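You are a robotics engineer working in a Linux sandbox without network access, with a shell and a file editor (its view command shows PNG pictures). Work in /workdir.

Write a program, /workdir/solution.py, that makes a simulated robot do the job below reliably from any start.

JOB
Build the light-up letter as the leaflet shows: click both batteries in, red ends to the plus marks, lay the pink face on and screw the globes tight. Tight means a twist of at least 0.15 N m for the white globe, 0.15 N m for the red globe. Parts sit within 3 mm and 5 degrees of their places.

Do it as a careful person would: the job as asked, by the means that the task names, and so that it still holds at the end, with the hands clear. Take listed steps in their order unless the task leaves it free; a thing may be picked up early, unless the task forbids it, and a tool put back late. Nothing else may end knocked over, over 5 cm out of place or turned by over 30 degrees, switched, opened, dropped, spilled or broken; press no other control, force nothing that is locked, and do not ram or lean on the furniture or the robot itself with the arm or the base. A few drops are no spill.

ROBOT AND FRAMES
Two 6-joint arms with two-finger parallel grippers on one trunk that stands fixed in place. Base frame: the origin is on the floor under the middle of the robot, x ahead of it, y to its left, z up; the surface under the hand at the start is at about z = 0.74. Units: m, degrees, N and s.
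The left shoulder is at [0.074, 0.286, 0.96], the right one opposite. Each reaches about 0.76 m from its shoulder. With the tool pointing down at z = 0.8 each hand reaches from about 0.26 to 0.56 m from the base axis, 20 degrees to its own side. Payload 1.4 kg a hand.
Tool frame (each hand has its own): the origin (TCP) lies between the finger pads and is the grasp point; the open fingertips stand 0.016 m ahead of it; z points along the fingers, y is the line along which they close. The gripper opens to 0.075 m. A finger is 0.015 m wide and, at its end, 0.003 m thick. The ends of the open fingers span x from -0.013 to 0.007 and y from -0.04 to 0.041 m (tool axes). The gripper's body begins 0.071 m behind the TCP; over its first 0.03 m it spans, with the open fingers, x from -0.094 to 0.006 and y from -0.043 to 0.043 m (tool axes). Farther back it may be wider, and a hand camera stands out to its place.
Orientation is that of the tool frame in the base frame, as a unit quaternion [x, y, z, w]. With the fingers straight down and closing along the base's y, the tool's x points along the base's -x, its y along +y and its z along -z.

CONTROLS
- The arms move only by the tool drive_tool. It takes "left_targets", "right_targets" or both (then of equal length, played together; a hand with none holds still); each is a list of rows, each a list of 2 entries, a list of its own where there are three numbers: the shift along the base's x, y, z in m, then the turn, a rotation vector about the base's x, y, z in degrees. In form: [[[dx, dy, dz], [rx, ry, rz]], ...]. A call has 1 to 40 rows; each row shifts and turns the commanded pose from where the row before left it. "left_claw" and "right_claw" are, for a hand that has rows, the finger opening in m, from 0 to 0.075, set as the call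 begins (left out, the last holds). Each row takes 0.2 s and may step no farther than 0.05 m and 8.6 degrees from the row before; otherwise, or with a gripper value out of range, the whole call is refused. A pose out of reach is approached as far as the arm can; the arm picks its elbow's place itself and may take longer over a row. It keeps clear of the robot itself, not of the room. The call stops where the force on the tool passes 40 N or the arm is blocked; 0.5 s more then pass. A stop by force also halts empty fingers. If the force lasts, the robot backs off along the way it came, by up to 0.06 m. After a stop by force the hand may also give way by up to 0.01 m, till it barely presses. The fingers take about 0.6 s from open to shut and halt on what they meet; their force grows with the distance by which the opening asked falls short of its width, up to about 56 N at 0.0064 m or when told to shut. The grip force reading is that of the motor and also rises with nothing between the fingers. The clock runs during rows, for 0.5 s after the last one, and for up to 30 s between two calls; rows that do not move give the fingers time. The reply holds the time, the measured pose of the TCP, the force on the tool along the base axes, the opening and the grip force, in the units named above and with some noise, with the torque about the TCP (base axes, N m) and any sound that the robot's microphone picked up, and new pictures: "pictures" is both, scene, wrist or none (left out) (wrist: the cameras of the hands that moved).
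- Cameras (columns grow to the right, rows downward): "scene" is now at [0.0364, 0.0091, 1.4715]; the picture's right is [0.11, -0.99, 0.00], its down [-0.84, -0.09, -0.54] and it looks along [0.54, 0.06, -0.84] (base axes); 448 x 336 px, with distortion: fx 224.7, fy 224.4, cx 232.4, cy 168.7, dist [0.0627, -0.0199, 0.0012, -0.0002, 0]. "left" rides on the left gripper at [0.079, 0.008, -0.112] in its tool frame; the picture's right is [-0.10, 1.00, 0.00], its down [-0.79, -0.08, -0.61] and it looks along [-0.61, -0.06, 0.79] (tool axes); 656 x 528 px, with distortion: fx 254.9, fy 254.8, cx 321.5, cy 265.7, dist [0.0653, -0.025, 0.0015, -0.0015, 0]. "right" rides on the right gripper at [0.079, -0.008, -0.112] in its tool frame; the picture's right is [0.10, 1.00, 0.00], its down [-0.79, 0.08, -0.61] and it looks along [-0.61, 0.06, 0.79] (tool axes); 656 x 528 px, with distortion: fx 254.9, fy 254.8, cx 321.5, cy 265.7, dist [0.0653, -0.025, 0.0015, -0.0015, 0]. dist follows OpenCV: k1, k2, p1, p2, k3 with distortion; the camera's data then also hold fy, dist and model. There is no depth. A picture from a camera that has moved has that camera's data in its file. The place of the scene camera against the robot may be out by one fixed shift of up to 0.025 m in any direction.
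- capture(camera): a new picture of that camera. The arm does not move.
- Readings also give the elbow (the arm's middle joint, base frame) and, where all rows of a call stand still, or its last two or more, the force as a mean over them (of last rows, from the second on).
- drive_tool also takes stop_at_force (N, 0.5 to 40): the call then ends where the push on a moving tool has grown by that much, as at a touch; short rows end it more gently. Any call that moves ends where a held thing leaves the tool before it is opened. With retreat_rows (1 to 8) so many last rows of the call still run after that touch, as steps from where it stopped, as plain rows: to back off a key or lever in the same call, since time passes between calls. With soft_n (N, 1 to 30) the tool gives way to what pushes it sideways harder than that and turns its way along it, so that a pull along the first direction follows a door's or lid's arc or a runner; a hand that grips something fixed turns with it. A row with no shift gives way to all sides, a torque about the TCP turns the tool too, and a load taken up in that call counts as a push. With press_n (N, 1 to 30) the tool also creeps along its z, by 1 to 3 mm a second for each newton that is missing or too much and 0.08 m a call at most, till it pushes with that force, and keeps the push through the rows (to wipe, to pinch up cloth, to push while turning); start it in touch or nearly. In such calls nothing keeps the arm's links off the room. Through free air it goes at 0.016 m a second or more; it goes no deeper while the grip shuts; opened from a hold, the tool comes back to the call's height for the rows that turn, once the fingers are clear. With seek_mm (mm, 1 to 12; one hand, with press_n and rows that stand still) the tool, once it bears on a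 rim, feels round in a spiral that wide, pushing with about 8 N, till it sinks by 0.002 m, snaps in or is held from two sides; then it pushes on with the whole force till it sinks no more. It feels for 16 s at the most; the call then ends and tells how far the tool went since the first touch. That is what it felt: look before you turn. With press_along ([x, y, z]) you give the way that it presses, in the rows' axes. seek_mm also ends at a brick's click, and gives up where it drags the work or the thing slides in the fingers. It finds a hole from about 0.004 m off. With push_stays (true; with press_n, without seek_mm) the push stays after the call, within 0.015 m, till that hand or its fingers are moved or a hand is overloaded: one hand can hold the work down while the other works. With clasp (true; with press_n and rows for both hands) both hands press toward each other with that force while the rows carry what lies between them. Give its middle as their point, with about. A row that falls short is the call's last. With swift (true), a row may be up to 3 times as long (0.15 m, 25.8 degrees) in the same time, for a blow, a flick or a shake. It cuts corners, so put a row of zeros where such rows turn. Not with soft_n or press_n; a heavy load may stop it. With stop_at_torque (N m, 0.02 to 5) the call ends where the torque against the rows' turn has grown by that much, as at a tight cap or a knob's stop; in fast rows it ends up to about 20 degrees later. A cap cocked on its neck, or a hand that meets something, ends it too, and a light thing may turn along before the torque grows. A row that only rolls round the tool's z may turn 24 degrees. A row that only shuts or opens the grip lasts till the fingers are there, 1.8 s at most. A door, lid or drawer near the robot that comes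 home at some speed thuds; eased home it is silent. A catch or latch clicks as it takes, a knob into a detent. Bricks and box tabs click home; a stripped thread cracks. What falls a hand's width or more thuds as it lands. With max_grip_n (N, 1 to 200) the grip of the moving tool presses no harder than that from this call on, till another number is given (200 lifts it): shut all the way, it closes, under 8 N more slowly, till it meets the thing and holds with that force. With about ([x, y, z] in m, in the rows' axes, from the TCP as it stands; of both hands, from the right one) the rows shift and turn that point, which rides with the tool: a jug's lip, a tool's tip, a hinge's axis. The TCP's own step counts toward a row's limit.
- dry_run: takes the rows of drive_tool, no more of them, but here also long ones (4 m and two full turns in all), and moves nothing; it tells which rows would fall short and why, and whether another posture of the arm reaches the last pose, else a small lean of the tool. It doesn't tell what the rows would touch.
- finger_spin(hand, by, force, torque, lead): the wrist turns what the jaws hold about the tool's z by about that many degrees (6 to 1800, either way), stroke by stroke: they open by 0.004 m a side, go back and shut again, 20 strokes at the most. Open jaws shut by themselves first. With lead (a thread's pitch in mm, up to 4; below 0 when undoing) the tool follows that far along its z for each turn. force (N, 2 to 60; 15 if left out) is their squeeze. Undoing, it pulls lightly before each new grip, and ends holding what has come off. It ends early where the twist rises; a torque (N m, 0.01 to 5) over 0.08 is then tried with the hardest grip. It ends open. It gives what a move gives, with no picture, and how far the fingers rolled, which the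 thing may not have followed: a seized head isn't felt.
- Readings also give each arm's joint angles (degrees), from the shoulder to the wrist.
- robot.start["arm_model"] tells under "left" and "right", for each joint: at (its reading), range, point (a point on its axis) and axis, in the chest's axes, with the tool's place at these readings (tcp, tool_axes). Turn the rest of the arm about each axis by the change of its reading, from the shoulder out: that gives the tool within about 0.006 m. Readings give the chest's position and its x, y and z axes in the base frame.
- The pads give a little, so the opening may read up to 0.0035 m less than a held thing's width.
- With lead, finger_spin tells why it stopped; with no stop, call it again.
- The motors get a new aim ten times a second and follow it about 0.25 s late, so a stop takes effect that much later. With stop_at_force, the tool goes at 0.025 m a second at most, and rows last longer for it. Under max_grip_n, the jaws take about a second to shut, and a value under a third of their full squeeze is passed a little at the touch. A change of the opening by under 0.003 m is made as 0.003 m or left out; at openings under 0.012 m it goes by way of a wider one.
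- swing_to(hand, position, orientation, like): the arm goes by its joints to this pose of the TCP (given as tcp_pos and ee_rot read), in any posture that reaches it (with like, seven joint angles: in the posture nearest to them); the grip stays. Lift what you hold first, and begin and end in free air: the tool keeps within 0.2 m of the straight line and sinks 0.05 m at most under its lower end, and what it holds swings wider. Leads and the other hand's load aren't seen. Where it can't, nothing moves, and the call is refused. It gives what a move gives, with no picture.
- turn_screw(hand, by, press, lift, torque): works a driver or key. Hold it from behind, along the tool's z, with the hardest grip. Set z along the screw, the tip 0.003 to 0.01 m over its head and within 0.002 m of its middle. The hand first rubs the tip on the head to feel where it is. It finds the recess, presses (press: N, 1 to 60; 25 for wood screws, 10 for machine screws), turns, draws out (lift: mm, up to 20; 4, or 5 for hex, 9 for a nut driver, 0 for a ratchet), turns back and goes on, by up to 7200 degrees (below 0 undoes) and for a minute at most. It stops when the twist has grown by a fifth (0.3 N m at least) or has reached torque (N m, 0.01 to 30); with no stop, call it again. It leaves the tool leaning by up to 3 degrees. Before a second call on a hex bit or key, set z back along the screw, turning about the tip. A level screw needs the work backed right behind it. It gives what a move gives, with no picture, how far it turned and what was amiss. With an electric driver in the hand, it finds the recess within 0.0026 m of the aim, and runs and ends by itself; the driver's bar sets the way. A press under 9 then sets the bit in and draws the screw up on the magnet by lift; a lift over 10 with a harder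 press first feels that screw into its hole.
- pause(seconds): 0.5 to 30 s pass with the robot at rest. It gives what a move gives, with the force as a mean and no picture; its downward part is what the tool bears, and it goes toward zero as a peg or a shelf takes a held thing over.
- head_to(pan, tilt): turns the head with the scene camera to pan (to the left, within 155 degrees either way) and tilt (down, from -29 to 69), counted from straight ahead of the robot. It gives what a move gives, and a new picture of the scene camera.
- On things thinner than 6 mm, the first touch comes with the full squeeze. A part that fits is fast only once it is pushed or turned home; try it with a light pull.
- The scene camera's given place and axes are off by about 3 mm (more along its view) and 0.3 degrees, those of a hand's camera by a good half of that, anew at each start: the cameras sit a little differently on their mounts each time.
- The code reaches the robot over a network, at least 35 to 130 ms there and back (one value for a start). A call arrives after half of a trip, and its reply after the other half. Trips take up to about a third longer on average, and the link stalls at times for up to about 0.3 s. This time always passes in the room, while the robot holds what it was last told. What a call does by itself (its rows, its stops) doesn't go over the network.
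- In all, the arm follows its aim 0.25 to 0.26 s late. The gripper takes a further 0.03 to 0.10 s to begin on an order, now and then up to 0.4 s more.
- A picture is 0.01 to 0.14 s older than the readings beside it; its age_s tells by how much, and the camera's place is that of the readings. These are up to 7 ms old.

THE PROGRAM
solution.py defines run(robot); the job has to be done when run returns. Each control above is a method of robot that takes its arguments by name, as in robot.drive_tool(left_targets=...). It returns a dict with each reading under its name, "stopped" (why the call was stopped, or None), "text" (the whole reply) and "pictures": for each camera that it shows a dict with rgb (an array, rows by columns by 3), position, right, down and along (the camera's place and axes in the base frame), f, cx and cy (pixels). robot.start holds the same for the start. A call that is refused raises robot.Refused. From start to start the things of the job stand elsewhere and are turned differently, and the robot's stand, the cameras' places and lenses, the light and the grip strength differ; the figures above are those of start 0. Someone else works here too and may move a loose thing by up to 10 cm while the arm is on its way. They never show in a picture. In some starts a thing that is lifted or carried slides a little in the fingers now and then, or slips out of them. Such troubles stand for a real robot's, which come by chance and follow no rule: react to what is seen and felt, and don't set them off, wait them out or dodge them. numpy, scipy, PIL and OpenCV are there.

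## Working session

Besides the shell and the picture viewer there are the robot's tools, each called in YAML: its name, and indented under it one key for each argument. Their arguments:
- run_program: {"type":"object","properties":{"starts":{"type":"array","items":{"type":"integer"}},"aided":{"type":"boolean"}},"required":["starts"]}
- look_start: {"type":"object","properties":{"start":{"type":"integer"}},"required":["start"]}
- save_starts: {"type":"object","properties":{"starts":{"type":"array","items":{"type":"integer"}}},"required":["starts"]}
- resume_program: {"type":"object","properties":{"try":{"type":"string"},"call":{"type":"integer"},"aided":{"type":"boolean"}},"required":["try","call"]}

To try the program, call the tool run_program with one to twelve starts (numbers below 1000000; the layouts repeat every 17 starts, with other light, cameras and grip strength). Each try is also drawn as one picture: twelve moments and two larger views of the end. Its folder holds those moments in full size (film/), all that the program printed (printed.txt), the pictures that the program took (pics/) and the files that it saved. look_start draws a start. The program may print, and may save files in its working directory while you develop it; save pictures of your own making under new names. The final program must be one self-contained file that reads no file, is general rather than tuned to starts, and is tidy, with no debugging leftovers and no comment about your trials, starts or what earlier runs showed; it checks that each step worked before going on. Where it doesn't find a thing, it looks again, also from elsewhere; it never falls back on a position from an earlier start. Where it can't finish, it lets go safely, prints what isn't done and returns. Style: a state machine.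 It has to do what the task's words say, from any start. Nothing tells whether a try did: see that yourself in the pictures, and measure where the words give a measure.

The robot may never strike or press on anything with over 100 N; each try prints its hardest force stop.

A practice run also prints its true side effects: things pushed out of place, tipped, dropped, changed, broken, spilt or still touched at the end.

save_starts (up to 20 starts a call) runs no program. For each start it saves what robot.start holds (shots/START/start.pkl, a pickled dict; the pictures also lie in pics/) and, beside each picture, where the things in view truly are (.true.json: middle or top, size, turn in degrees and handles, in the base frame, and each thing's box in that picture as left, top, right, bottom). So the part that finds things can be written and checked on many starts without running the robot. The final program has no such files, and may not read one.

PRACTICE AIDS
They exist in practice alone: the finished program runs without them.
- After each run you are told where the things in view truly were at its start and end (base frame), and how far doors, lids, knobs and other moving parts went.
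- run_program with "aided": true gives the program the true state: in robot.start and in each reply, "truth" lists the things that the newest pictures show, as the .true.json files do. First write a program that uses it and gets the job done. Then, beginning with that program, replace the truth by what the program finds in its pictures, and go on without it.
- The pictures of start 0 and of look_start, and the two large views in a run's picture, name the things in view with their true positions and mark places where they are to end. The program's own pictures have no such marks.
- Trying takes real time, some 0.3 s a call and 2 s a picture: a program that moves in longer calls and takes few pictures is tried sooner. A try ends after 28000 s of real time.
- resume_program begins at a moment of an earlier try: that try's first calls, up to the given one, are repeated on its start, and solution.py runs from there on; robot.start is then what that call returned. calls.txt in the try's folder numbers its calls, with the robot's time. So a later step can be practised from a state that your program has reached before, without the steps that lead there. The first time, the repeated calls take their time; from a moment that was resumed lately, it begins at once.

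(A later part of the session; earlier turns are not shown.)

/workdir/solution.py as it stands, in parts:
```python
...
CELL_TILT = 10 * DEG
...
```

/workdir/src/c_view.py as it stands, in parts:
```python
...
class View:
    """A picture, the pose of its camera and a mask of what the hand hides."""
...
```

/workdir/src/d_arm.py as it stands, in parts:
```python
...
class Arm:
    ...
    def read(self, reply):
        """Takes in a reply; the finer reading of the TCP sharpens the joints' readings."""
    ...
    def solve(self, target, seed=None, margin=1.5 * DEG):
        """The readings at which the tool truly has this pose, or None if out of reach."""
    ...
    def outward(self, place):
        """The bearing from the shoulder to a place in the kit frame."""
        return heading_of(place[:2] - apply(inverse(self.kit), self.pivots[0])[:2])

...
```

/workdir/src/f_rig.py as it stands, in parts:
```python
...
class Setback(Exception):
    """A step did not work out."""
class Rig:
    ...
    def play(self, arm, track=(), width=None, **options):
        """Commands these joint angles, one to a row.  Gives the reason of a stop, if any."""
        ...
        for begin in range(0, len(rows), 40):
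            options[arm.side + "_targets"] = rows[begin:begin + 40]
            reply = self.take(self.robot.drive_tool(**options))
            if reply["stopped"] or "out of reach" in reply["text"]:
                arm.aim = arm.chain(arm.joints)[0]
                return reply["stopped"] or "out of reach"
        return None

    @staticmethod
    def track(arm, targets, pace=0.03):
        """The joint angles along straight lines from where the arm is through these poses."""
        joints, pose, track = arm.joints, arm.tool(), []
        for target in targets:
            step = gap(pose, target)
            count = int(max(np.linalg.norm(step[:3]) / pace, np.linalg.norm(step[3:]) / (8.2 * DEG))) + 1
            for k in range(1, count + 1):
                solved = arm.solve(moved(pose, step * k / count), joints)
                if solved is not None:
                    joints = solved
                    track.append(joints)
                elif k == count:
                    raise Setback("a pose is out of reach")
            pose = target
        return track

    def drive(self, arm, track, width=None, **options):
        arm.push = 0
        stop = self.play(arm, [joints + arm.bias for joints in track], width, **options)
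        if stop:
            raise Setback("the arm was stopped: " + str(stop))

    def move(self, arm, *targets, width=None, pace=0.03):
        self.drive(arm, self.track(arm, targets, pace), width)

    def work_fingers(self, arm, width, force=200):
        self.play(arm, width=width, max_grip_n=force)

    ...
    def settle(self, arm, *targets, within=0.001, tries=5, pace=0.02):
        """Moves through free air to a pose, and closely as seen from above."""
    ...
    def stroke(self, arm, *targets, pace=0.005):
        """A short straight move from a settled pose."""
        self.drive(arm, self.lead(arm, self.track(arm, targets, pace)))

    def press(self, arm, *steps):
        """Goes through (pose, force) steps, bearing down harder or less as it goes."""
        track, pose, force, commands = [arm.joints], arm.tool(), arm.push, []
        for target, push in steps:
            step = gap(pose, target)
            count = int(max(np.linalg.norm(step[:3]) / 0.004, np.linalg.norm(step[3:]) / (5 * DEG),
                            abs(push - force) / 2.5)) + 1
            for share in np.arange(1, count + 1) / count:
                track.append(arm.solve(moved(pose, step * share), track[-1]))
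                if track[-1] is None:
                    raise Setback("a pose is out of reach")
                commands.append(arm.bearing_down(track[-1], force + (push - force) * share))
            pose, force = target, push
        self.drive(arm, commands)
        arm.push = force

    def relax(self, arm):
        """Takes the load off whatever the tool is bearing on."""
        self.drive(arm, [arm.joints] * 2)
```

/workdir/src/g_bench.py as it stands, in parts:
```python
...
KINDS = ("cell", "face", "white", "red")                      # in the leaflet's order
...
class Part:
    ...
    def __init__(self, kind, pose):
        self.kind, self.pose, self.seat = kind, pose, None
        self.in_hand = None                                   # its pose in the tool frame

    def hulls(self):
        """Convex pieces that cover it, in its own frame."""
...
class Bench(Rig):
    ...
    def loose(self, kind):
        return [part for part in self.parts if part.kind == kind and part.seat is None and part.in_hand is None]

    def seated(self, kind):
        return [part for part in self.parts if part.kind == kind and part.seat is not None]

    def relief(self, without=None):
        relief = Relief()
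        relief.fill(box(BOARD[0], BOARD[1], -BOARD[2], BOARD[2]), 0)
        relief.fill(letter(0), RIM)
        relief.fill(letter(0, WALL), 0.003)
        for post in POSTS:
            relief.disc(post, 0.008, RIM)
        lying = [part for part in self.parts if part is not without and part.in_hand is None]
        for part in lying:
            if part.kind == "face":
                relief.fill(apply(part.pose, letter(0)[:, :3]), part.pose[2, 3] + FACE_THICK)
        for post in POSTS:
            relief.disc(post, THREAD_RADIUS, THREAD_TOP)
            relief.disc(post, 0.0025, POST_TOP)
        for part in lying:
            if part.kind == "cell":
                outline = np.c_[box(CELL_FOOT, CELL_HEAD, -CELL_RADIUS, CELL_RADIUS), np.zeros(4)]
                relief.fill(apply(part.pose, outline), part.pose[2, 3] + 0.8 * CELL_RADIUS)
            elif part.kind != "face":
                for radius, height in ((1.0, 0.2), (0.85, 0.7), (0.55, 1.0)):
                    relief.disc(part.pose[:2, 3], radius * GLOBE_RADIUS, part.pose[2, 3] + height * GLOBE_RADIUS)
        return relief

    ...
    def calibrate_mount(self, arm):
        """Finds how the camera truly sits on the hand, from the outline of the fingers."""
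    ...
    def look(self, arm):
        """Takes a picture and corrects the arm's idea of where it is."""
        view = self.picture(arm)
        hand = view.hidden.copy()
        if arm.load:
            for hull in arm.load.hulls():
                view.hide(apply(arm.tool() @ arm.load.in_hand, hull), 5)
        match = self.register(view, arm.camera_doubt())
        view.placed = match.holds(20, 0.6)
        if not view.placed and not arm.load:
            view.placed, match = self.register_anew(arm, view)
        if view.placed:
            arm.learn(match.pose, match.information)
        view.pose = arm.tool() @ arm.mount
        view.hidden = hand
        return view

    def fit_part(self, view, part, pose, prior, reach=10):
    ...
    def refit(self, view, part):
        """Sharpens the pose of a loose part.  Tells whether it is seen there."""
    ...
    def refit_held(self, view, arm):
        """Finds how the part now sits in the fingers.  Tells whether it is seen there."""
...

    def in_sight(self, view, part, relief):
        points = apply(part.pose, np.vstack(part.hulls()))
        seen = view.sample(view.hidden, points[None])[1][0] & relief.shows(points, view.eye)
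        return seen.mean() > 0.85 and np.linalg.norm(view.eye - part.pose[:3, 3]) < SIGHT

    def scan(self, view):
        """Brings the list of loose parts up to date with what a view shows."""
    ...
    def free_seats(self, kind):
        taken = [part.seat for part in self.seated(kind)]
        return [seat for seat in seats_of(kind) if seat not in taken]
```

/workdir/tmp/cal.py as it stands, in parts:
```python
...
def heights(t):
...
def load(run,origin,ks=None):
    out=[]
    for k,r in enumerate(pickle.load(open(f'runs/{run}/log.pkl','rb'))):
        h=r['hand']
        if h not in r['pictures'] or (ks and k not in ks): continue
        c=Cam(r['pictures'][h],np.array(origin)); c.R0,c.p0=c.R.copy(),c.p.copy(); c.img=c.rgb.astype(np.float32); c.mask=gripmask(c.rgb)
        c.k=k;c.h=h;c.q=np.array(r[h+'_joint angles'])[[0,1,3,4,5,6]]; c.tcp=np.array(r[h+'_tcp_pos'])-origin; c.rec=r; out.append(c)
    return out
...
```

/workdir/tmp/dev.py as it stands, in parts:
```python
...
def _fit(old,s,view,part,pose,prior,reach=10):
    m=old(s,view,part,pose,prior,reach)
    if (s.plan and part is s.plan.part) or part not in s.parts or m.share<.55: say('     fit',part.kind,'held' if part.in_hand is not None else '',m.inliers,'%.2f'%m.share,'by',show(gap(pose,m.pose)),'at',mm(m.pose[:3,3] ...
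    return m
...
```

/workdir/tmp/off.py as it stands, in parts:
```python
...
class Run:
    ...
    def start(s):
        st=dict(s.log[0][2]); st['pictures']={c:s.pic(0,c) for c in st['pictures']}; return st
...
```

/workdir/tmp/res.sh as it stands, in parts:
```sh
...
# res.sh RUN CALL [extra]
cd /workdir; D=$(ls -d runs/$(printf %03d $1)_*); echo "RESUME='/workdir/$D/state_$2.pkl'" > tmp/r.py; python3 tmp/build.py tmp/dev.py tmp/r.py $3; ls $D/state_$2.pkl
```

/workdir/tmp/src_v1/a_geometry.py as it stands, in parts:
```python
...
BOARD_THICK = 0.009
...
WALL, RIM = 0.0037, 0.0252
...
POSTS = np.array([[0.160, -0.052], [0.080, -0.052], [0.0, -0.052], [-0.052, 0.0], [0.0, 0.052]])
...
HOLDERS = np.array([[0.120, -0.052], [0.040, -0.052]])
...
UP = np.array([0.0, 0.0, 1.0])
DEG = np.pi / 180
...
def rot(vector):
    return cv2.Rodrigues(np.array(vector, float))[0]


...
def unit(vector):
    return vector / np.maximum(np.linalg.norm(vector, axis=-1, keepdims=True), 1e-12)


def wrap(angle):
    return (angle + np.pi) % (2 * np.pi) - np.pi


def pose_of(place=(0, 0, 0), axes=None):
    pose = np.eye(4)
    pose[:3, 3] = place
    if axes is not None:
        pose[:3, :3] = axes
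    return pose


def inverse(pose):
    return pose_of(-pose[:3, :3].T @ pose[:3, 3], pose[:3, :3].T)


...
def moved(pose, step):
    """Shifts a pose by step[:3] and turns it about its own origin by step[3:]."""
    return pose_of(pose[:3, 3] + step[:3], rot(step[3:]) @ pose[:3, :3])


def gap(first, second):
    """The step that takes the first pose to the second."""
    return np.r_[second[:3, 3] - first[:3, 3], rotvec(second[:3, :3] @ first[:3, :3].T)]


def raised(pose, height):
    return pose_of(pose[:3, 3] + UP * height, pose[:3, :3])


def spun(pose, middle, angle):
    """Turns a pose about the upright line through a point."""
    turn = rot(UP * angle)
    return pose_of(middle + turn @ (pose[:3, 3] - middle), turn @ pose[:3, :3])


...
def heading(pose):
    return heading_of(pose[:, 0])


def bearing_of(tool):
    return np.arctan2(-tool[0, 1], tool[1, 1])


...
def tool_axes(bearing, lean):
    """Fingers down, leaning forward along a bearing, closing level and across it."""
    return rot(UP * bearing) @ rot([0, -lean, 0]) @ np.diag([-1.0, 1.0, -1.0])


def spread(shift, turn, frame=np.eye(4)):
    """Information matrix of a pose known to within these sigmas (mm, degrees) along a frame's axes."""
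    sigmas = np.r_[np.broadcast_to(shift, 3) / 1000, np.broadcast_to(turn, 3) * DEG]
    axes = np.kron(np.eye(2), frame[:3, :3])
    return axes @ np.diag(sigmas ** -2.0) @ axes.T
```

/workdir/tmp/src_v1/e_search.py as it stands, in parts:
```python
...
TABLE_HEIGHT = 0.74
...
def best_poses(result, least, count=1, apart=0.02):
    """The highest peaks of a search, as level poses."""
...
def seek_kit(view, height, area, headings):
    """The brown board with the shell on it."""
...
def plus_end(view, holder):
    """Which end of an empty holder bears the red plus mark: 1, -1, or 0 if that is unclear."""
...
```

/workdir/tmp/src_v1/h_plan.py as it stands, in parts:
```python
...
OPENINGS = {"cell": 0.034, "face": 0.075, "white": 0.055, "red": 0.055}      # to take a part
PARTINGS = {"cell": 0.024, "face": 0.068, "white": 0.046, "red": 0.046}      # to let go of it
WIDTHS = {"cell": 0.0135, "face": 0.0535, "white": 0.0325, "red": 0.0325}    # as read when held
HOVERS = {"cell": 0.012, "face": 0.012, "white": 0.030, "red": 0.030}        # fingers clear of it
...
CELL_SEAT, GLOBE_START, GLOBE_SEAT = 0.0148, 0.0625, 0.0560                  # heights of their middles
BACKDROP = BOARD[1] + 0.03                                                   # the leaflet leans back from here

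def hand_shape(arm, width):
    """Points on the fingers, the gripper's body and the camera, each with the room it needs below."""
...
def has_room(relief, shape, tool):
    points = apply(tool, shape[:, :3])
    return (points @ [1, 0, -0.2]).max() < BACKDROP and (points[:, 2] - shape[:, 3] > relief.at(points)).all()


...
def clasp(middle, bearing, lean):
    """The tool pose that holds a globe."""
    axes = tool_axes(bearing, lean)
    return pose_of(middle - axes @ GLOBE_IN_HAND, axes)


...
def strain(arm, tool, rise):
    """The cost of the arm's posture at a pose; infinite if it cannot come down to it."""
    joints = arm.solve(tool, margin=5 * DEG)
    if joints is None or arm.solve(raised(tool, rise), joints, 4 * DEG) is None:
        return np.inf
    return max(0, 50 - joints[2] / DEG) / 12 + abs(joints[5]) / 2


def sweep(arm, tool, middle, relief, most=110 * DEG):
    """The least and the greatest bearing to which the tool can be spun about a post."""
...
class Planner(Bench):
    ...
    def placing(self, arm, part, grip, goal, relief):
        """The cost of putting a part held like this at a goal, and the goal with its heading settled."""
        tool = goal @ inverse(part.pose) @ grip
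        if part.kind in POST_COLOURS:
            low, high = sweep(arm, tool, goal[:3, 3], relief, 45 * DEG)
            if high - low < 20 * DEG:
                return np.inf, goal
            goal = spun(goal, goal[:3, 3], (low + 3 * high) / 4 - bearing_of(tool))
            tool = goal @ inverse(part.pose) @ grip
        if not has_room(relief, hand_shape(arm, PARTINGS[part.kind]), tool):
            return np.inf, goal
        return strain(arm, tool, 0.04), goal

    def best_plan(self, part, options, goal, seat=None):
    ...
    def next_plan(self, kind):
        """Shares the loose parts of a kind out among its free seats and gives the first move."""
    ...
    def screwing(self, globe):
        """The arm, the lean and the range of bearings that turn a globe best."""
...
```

```bash
cd /workdir && cat > src/i_job.py <<'E'


# ---------------------------------------------------------------- the job

TIGHT = 0.22                # N m by which the twist has to grow; the task asks for 0.15
SCREW_GRIP = 26             # N; the pads slip long before a thread could strip
THREAD_TURN = 1100 * DEG    # from a globe's first bite to its seat
PATIENCE = 6                # setbacks borne in one step
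# Views over the left half of the board, mirrored for the right: place, turn and lean of the hand.
SURVEY = (((-0.02, 0.16, 0.19), 0, 0), ((0.03, 0.03, 0.13), -40, 25), ((0.04, 0.05, 0.11), 25, 25))
TOUR = (((-0.04, 0.28, 0.17), 0, 0), ((0.06, 0.26, 0.15), -35, 10), ((0.06, 0.22, 0.15), 40, 10),
        ((-0.05, 0.08, 0.17), 0, 0), ((0.08, 0.06, 0.15), 0, 10), ((-0.02, 0.18, 0.17), 90, 0))
NAMES = {"cell": "battery", "face": "face", "white": "white globe", "red": "red globe"}


class Job(Planner):
    """The state machine.  Each state is a method that returns the next state."""

    def __init__(self, robot):
        super().__init__(robot)
        self.plan, self.setbacks = None, 0

    def run(self):
        state = self.survey
        while state:
            try:
                state = state()
            except (Setback, self.robot.Refused) as setback:
                print("Setback:", setback)
                self.setbacks += 1
                state = self.recover if self.setbacks <= PATIENCE else self.give_up

    # -- moves that the states share

    def safe_height(self):
        return self.relief().heights.max() + 0.045

    def aloft(self, arm, pose, height=None):
        """The pose at the height for travel, drawn toward the shoulder as far as reach demands."""
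        pose = raised(pose, max(0, (height or self.safe_height()) - pose[2, 3]))
        inward = rot(UP * arm.outward(pose[:3, 3])) @ [-0.01, 0, 0]
        for step in range(15):
            drawn = pose_of(pose[:3, 3] + step * inward, pose[:3, :3])
            if arm.solve(drawn, margin=3 * DEG) is not None:
                return drawn
        return pose

    def travel(self, arm, pose, width=None):
        """Goes up, over and to a stop above a pose."""
        if self.arm not in (None, arm):
            self.park(self.arm)
        self.arm = arm
        if arm.tool()[2, 3] < self.safe_height() - 0.01:
            self.move(arm, self.aloft(arm, arm.tool()), pace=0.015)
        self.move(arm, self.aloft(arm, pose), width=width)

    def park(self, arm):
        outside = 0.40 if arm.side == "left" else -0.40
        rest = inverse(arm.kit) @ pose_of([0.33, outside, 0.97], tool_axes(0, 10 * DEG))
        self.move(arm, self.aloft(arm, arm.tool(), 0.16), rest)

    def view_from(self, side, place, turn, lean):
        """Looks at that hand's half of the board and notes what is there."""
        arm, mirror = self.arms[side], 1 if side == "left" else -1
        place = np.array(place) * [1, mirror, 1]
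        self.travel(arm, pose_of(place, tool_axes(arm.outward(place) + mirror * turn * DEG, lean * DEG)), 0.075)
        view = self.look(arm)
        if view.placed:
            self.scan(view)
        return view.placed

    def holds(self, arm, kind):
        return abs(arm.width - WIDTHS[kind]) < 0.0035

    def watch_load(self, arm):
        """Makes sure that the part is still in the fingers, and finds how it sits there."""
        view = self.look(arm)
        if not self.holds(arm, arm.load.kind):
            raise Setback("the part has left the fingers")
        return self.refit_held(view, arm) and view.placed

    def let_go(self, arm):
        part = arm.load
        self.relax(arm)
        part.pose = arm.tool() @ part.in_hand
        self.work_fingers(arm, PARTINGS[part.kind])
        part.in_hand = arm.load = None

    def tool_for(self, along=0.0, up=0.0, tilt=0.0):
        """Where the tool has to be to bring its load to the plan's goal, or thus far off it."""
        return self.plan.goal @ pose_of([along, 0, up], rot([0, -tilt, 0])) @ inverse(self.plan.part.in_hand)

    def load_height(self, arm):
        return (arm.tool() @ arm.load.in_hand)[2, 3]

    def circle(self, arm, middle, lean, first, last):
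        """The track that takes the fingers round a globe from one bearing to another."""
        bearings = np.linspace(first, last, int(abs(last - first) / (8.2 * DEG)) + 2)
        return self.solve_all(arm, [clasp(middle, bearing, lean) for bearing in bearings[1:]])

    def built_in(self, part):
        part.seat, part.pose, self.setbacks = self.plan.seat, self.plan.goal, 0

    # -- states: finding things

    def survey(self):
        """Finds the kit, then teaches each arm where it truly is."""
        scene = View(self.robot.start["pictures"]["scene"])
        area = (np.array([0.42, 0]), (0.25, 0.35))
        kit = best_poses(seek_kit(scene, TABLE_HEIGHT + BOARD_THICK, area, np.arange(-40, 41, 4) * DEG), 0)[0]
        for arm in self.arms.values():
            self.calibrate_mount(arm)
            arm.state[:4] = np.r_[kit[:3, 3], heading(kit)]
        self.park(self.arms["right"])
        for side in self.arms:
            for viewpoint in SURVEY:
                self.view_from(side, *viewpoint)
        return self.choose

    def choose(self):
        """Takes up the next step of the leaflet."""
        if self.slack_globes():
            return self.screw
        if self.due() is None:
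            return self.finish
        if not self.loose(self.due()) or (self.due() == "cell" and not all(self.plus_ends)):
            return self.search
        self.plan = self.next_plan(self.due())
        return self.approach

    def search(self):
        """Looks the bench over until what the next step needs has been seen."""
        for side in sorted(self.arms, key=lambda side: self.arms[side] is not self.arm):
            for viewpoint in TOUR:
                self.view_from(side, *viewpoint)
                if self.loose(self.due()) and all(self.plus_ends):
                    return self.choose
        self.setbacks += PATIENCE // 2
        raise Setback("the " + NAMES[self.due()] + " was not found")

    # -- states: fetching

    def approach(self):
        """Goes above the part and makes sure that it still lies as planned for."""
        arm, part = self.plan.arm, self.plan.part
        planned = part.pose
        self.travel(arm, part.pose @ self.plan.grip, OPENINGS[part.kind])
        self.scan(self.look(arm))
        if part not in self.parts or np.linalg.norm(gap(planned, part.pose)[:3]) > 0.008:
            return self.choose
        return self.pick

    def pick(self):
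        """Lines the fingers up by sight, goes down, shuts them and lifts."""
        arm, part = self.plan.arm, self.plan.part
        for _ in range(3):
            self.settle(arm, raised(part.pose @ self.plan.grip, HOVERS[part.kind]), within=0.0015, tries=3)
            if not self.refit(self.look(arm), part):
                self.parts.remove(part)
                raise Setback("the " + NAMES[part.kind] + " is no longer where it was")
            if np.linalg.norm(gap(arm.tool(), part.pose @ self.plan.grip)[:2]) < 0.0025:
                break
        self.stroke(arm, part.pose @ self.plan.grip)
        self.work_fingers(arm, 0)
        if not self.holds(arm, part.kind):
            raise Setback("the fingers did not close on the " + NAMES[part.kind])
        part.in_hand, arm.load = inverse(arm.tool()) @ part.pose, part
        if part.kind != "face":
            part.in_hand[1, 3] = 0
        if part.kind == "cell":
            along = unit(part.in_hand[:3, 0] * [1, 0, 1])
            part.in_hand[:3, :3] = rot(np.cross(part.in_hand[:3, 0], along)) @ part.in_hand[:3, :3]
        self.stroke(arm, raised(arm.tool(), 0.02))
        return self.carry

    def carry(self):
        """Brings the part over its place and lines it up."""
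        arm, part = self.plan.arm, self.plan.part
        ready = {"cell": (0.003, 0.024, CELL_TILT), "face": (0, 0.032)}.get(part.kind, (0, 0.015))
        self.travel(arm, self.tool_for(*ready))
        self.watch_load(arm)
        for _ in range(3):
            self.settle(arm, self.tool_for(*ready), tries=3)
            seen = self.watch_load(arm)
            if seen and np.linalg.norm(gap(arm.tool(), self.tool_for(*ready))[:2]) < 0.0017:
                break
        return {"cell": self.click_in, "face": self.lay_on}.get(part.kind, self.start_thread)

    # -- states: building

    def click_in(self):
        """Blue end first: down onto the clips, back against the end wall, level, and press."""
        arm, cell = self.plan.arm, self.plan.part
        self.sounds = ""
        landing = self.tool_for(0.003, 0.009, CELL_TILT)
        self.press(arm, (landing, 0), (landing, 2.5), (self.tool_for(-0.0025, 0.009, CELL_TILT), 2.5),
                   (self.tool_for(-0.0015, 0.004), 3), (self.tool_for(-0.0005, 0.002), 11))
        if "snap" not in self.sounds:
            self.press(arm, *[(self.tool_for(along, 0.002), 17) for along in (0, 0.003, -0.003, 0)])
        self.let_go(arm)
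        self.stroke(arm, raised(arm.tool(), 0.025))
        self.refit(self.look(arm), cell)
        if "snap" not in self.sounds:
            raise Setback("the battery did not click in")
        self.built_in(cell)
        return self.choose

    def lay_on(self):
        """Lowers the face over the posts onto the rim."""
        arm, face = self.plan.arm, self.plan.part
        self.press(arm, (self.tool_for(), 0), (self.tool_for(), 4))
        if self.load_height(arm) > RIM + 0.004:
            raise Setback("the face did not go down")
        self.let_go(arm)
        self.stroke(arm, raised(arm.tool(), 0.03))
        self.refit(self.look(arm), face)
        self.built_in(face)
        return self.choose

    def start_thread(self):
        """Sets the globe on its post and gives it a first turn under a light push."""
        arm, globe, middle = self.plan.arm, self.plan.part, self.plan.goal[:3, 3]
        tool = self.tool_for()
        self.press(arm, (tool, 0), (tool, 4))
        if abs(self.load_height(arm) - GLOBE_START) > 0.004:
            raise Setback("the globe did not meet the thread")
        low, _ = sweep(arm, tool, middle, self.relief(), 70 * DEG)
        turns = np.arange(0, wrap(bearing_of(tool) - low), 4.5 * DEG)
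        globe.seat = self.plan.seat
        self.press(arm, *[(spun(tool, middle, -turn), 5) for turn in turns])
        self.let_go(arm)
        self.built_in(globe)
        globe.turned = turns[-1]
        return self.screw

    def screw(self):
        """Turns a globe clockwise, stroke by stroke, until it resists twice running."""
        globe = self.slack_globes()[0]
        arm, lean, low, high = self.screwing(globe)
        if np.linalg.norm(gap(arm.tool(), globe.pose)[:3]) > 0.012:
            tool = clasp(globe.pose[:3, 3], (low + high) / 2, lean)
            self.travel(arm, tool, PARTINGS[globe.kind])
            self.look(arm)
            self.settle(arm, raised(tool, HOVERS[globe.kind]), within=0.0015, tries=3)
            self.look(arm)
            self.stroke(arm, tool)
        now, resisted, limit = low + wrap(bearing_of(arm.tool()) - low - np.pi / 2) + np.pi / 2, 0, globe.turned + 1.6 * THREAD_TURN
        while resisted < 2:
            sunk = min(globe.turned / THREAD_TURN, 1) * (GLOBE_START - GLOBE_SEAT)
            globe.pose = pose_of(np.r_[POSTS[globe.seat], GLOBE_START - sunk])
            middle, begin = globe.pose[:3, 3], min(high, max(now, low) + 50 * DEG) if resisted else high
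            self.drive(arm, self.circle(arm, middle, lean, now, begin))
            self.work_fingers(arm, 0, SCREW_GRIP)
            if not self.holds(arm, globe.kind) or np.linalg.norm(gap(arm.tool(), globe.pose)[:2]) > 0.008:
                raise Setback("the fingers have lost the globe")
            track = self.circle(arm, middle, lean, begin, low)
            stop = self.play(arm, [joints + arm.bias for joints in track], stop_at_torque=TIGHT)
            now = begin - (begin - bearing_of(arm.tool()) + 0.5) % (2 * np.pi) + 0.5
            globe.turned += begin - now
            resisted = resisted + 1 if stop and "torque" in stop else 0
            self.work_fingers(arm, PARTINGS[globe.kind])
            if globe.turned > limit:
                raise Setback("the globe does not get tight")
        self.stroke(arm, raised(arm.tool(), 0.03))
        height = self.globe_height(self.look(arm), globe)
        globe.tight, self.setbacks = True, 0
        return self.choose

    # -- states: ending and trouble

    def recover(self):
        """Backs off upward after a setback, keeping hold of a part that is still free."""
        arm = self.arm
        if arm is None:
            return self.survey
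        if arm.load and arm.load.seat is not None:
            self.let_go(arm)
        elif arm.load and not self.holds(arm, arm.load.kind):
            self.parts.remove(arm.load)
            arm.load = None
        if not arm.load:
            self.work_fingers(arm, min(arm.width + 0.012, 0.075))
        self.move(arm, self.aloft(arm, arm.tool()), pace=0.008)
        if arm.load:
            return self.carry
        self.scan(self.look(arm))
        return self.choose

    def give_up(self):
        print("Not done:", self.due())
        return None

    def finish(self):
        self.park(self.arm)
        return None


def run(robot):
    Job(robot).run()
E
python3 - <<'E'
def sub(f,a,b,n=1):
    s=open(f).read(); assert s.count(a)>=1,(f,a); open(f,'w').write(s.replace(a,b,n))
sub('src/h_plan.py','BACKDROP =','CELL_TILT = 10 * DEG                                                         # a battery goes in blue end first\nBACKDROP =')
sub('src/h_plan.py','''        if not has_room(relief, hand_shape(arm, PARTINGS[part.kind]), tool):
            return np.inf, goal
        return strain(arm, tool, 0.04), goal
''','''        tools = [tool]
        if part.kind == "cell":
            tools.append(goal @ pose_of(UP * 0.008, rot([0, -CELL_TILT, 0])) @ inverse(goal) @ tool)
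        shape = hand_shape(arm, PARTINGS[part.kind])
        return max(strain(arm, tool, 0.04) if has_room(relief, shape, tool) else np.inf for tool in tools), goal
''')
sub('src/f_rig.py','''    def drive(self''','''    @staticmethod
    def solve_all(arm, poses):
        """The joint angles for each of a row of poses that lie close together."""
        track = [arm.joints]
        for pose in poses:
            track.append(arm.solve(pose, track[-1]))
            if track[-1] is None:
                raise Setback("a pose is out of reach")
        return track[1:]

    def drive(self''')
s=open('src/f_rig.py').read()
a=s.index('        track, pose, force, commands ='); b=s.index('        arm.push = force')
s=s[:a]+'''        pose, force, poses, forces = arm.tool(), arm.push, [], []
        for target, push in steps:
            step = gap(pose, target)
            count = int(max(np.linalg.norm(step[:3]) / 0.004, np.linalg.norm(step[3:]) / (5 * DEG),
                            abs(push - force) / 2.5)) + 1
            for share in np.arange(1, count + 1) / count:
                poses.append(moved(pose, step * share))
                forces.append(force + (push - force) * share)
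            pose, force = target, push
        self.drive(arm, list(map(arm.bearing_down, self.solve_all(arm, poses), forces)))
'''+s[b:]
open('src/f_rig.py','w').write(s)
sub('src/g_bench.py','''        self.in_hand = None                                   # its pose in the tool frame
''','''        self.in_hand = None                                   # its pose in the tool frame
        self.turned, self.tight = 0.0, False                  # of a globe on its post
''')
sub('src/g_bench.py','''    def relief(self, without=None):''','''    def slack_globes(self):
        return [globe for globe in self.seated("white") + self.seated("red") if not globe.tight]

    def due(self):
        """The kind of part that the leaflet asks for next."""
        return next((kind for kind in KINDS if self.free_seats(kind)), None)

    def relief(self, without=None):''')
sub('src/g_bench.py','''        hand = view.hidden.copy()
        for part in self.parts:
''','''        if not self.seated("face"):
            self.plus_ends = [known or plus_end(view, holder) for known, holder in zip(self.plus_ends, HOLDERS)]
        hand = view.hidden.copy()
        for part in self.parts:
''')
sub('src/g_bench.py','''    def in_sight(''','''    def globe_height(self, view, globe):
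        """How high the middle of a globe stands on its post, or None if it is not seen there."""
        match = self.fit_part(view, globe, globe.pose, spread((0.5, 0.5, 5), 0.1))
        return match.pose[2, 3] if match.holds(22, 0.55) else None

    def in_sight(''')
sub('tmp/dev.py',"if (s.plan and part is s.plan.part) or","if (s.plan and part is s.plan.part) or part.seat is not None or")
E
python3 tmp/build.py tmp/dev.py
```

```text
(no output)
```

run_program:
  starts: [1,28]
  aided: true

```text
start 1: the program ran to its end; ended at 890 s after 399 calls; force stops 0; side effects: none; picture: runs/029_start1/film.png
truly, at the start (base frame, m): marquee letter face middle [0.546, 0.215, 0.763], turned 0.0 degrees; battery middle [0.462, -0.205, 0.76], turned 0.0 degrees; battery middle [0.462, -0.26, 0.76], turned 0.0 degrees; white globe middle [0.562, -0.205, 0.768], turned -90.0 degrees; red globe middle [0.562, -0.345, 0.768], turned -90.0 degrees; white globe middle [0.562, -0.275, 0.768], turned -90.0 degrees; red globe middle [0.632, -0.24, 0.768], turned -90.0 degrees; white globe middle [0.632, -0.31, 0.768], turned -90.0 degrees; marquee letter shell middle [0.546, -0.04, 0.773], turned 0.0 degrees; marquee letter work board middle [0.547, -0.04, 0.75], turned -90.0 degrees
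truly, at the end (base frame, m): marquee letter face middle [0.545, -0.041, 0.779], turned 0.0 degrees; white globe middle [0.495, 0.011, 0.803], turned -62.0 degrees; red globe middle [0.443, -0.041, 0.803], turned -50.0 degrees; white globe middle [0.495, -0.093, 0.803], turned -59.0 degrees; red globe middle [0.575, -0.092, 0.803], turned -69.0 degrees; white globe middle [0.655, -0.091, 0.803], turned -67.0 degrees; lanyard peg middle [0.53, 0.677, 0.772], turned -90.0 degrees; lanyard peg middle [0.58, 0.677, 0.772], turned -90.0 degrees; drying block middle [0.555, 0.702, 0.748], turned -90.0 degrees; marquee letter shell middle [0.546, -0.04, 0.773], turned 1.0 degrees
Setback: a pose is out of reach
calls 399 pictures 55 time 889.7

start 28: the program ran to its end; ended at 118 s after 74 calls; force stops 0; side effects: none; picture: runs/029_start28/film.png
truly, at the start (base frame, m): marquee letter face middle [0.346, 0.265, 0.763], turned 0.0 degrees; battery middle [0.262, -0.155, 0.76], turned 0.0 degrees; battery middle [0.262, -0.21, 0.76], turned 0.0 degrees; white globe middle [0.362, -0.155, 0.768], turned -90.0 degrees; red globe middle [0.362, -0.295, 0.768], turned -90.0 degrees; white globe middle [0.362, -0.225, 0.768], turned -90.0 degrees; red globe middle [0.432, -0.19, 0.768], turned -90.0 degrees; white globe middle [0.432, -0.26, 0.768], turned -90.0 degrees; marquee letter shell middle [0.346, 0.01, 0.773], turned 0.0 degrees; marquee letter work board middle [0.347, 0.01, 0.75], turned -90.0 degrees; marquee letter leaflet middle [0.679, 0.08, 0.873], turned -80.0 degrees
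truly, at the end (base frame, m): marquee letter face middle [0.346, 0.265, 0.763], turned 0.0 degrees; battery middle [0.335, -0.043, 0.767], turned 0.0 degrees; battery middle [0.415, -0.043, 0.764], turned 0.0 degrees; white globe middle [0.362, -0.155, 0.768], turned -90.0 degrees; red globe middle [0.362, -0.295, 0.768], turned -90.0 degrees; white globe middle [0.362, -0.225, 0.768], turned -90.0 degrees; red globe middle [0.432, -0.19, 0.768], turned -90.0 degrees; white globe middle [0.432, -0.26, 0.768], turned -90.0 degrees; marquee letter shell middle [0.347, 0.009, 0.773], turned 0.0 degrees; marquee letter work board middle [0.347, 0.01, 0.75], turned -90.0 degrees; marquee letter leaflet middle [0.679, 0.08, 0.873], turned -80.0 degrees; lanyard peg middle [0.33, 0.727, 0.772], turned -90.0 degrees; drying block middle [0.355, 0.752, 0.748], turned -90.0 degrees
Setback: the batt is no longer where it was
Setback: the battery did not click in
Setback: no way was found to bring a part to its place
Setback: no way was found to bring a part to its place
Setback: no way was found to bring a part to its place
Setback: no way was found to bring a part to its place
Setback: no way was found to bring a part to its place
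Not done: cell
calls 74 pictures 24 time 117.8
```

```bash
cd /workdir; ls -d runs/* | tail -2; for d in $(ls -d runs/* | tail -2); do cat $d/printed.txt; grep -E "^==|!!|call" $d/trace.txt | cut -c1-150; done
```

```text
runs/029_start1
runs/029_start28
Setback: a pose is out of reach
calls 399 pictures 55 time 889.7
== survey 0 t=0 
== choose 14 t=28.3 
== approach 14 t=28.3 cell0 right lean 30 b 0 cost 2.6
== pick 16 t=31.5 
== carry 21 t=40.0 
== click_in 33 t=62.8 
   [call 34 t=66.4] None ['heard: snap']
== choose 38 t=71.3 
== approach 38 t=71.3 cell1 right lean 20 b -0 cost 1.1
== pick 41 t=75.8 
== carry 46 t=84.3 
== click_in 53 t=97.4 
   [call 54 t=101.0] None ['heard: snap']
== choose 58 t=106.4 
== approach 58 t=106.4 face0 left lean 38 b -0 cost 3.9
== pick 61 t=114.3 
== carry 66 t=123.2 
== lay_on 73 t=136.4 
== choose 78 t=144.8 
== approach 78 t=144.8 white0 right lean 45 b -1 cost 3.5
== pick 81 t=154.4 
== carry 86 t=163.9 
== start_thread 93 t=176.9 
== screw 97 t=184.7 
   [call 148 t=301.1] stopped in row 4 (right hand): the torque grew by the amount asked; the commanded pose is now the measured one ['stopped in row 
   [call 152 t=306.2] stopped in row 3 (right hand): the torque grew by the amount asked; the commanded pose is now the measured one ['stopped in row 
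== choose 155 t=310.5 
== approach 155 t=310.5 white2 right lean 10 b 3 cost 0.5
== pick 158 t=315.3 
== carry 163 t=324.6 
== start_thread 170 t=338.2 
== screw 174 t=347.3 
   [call 197 t=423.1] stopped in row 15 (right hand): the torque grew by the amount asked; the commanded pose is now the measured one ['stopped in row
   [call 201 t=428.9] stopped in row 3 (right hand): the torque grew by the amount asked; the commanded pose is now the measured one ['stopped in row 
== choose 204 t=433.6 
== approach 204 t=433.6 white4 right lean 20 b 11 cost 1.0
== pick 207 t=437.8 
== carry 216 t=455.8 
== start_thread 221 t=464.2 
== screw 225 t=472.8 
   [call 256 t=566.9] stopped in row 15 (left hand): the torque grew by the amount asked; the commanded pose is now the measured one ['stopped in row 
   [call 260 t=572.7] stopped in row 2 (left hand): the torque grew by the amount asked; the commanded pose is now the measured one ['stopped in row 2
!!  Setback('a pose is out of reach')
== recover 261 t=573.8 
== choose 264 t=577.9 
== screw 264 t=577.9 
   [call 274 t=597.0] stopped in row 2 (left hand): the torque grew by the amount asked; the commanded pose is now the measured one ['stopped in row 2
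   [call 278 t=601.3] stopped in row 2 (left hand): the torque grew by the amount asked; the commanded pose is now the measured one ['stopped in row 2
== choose 282 t=606.1 
== approach 282 t=606.1 red1 right lean 30 b 6 cost 2.0
== pick 285 t=614.7 
== carry 291 t=626.5 
== start_thread 298 t=639.6 
== screw 302 t=648.7 
   [call 337 t=740.6] stopped in row 9 (right hand): the torque grew by the amount asked; the commanded pose is now the measured one ['stopped in row 
   [call 341 t=746.6] stopped in row 3 (right hand): the torque grew by the amount asked; the commanded pose is now the measured one ['stopped in row 
== choose 344 t=750.5 
== approach 344 t=750.5 red3 right lean 10 b -5 cost 0.4
== pick 347 t=755.0 
== carry 357 t=775.7 
== start_thread 364 t=790.1 
== screw 368 t=799.6 
   [call 391 t=876.0] stopped in row 16 (right hand): the torque grew by the amount asked; the commanded pose is now the measured one ['stopped in row
   [call 395 t=881.7] stopped in row 2 (right hand): the torque grew by the amount asked; the commanded pose is now the measured one ['stopped in row 
== choose 398 t=886.0 
== finish 398 t=886.0 
Setback: the batt is no longer where it was
Setback: the battery did not click in
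Setback: no way was found to bring a part to its place
Setback: no way was found to bring a part to its place
Setback: no way was found to bring a part to its place
Setback: no way was found to bring a part to its place
Setback: no way was found to bring a part to its place
Not done: cell
calls 74 pictures 24 time 117.8
== survey 0 t=0 
== choose 14 t=27.0 
== approach 14 t=27.0 cell0 right lean -0 b -0 cost 2.1
== pick 16 t=30.5 
== carry 21 t=38.7 
== click_in 27 t=49.4 
   [call 28 t=52.9] None ['heard: snap']
== choose 32 t=57.4 
== approach 32 t=57.4 cell1 right lean 0 b -0 cost 2.5
== pick 35 t=61.5 
!!  Setback('the batt is no longer where it was')
== recover 37 t=66.1 
== choose 40 t=70.2 
== approach 40 t=70.2 cell1 right lean -0 b -0 cost 2.4
== pick 42 t=72.6 
== carry 47 t=81.1 
== click_in 53 t=91.0 
!!  Setback('the battery did not click in')
== recover 59 t=101.0 
== choose 62 t=104.7 
!!  Setback('no way was found to bring a part to its place')
== recover 62 t=104.7 
== choose 65 t=107.9 
!!  Setback('no way was found to bring a part to its place')
== recover 65 t=107.9 
== choose 68 t=111.2 
!!  Setback('no way was found to bring a part to its place')
== recover 68 t=111.2 
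== choose 71 t=114.3 
!!  Setback('no way was found to bring a part to its place')
== recover 71 t=114.3 
== choose 74 t=117.8 
!!  Setback('no way was found to bring a part to its place')
== give_up 74 t=117.8 
```

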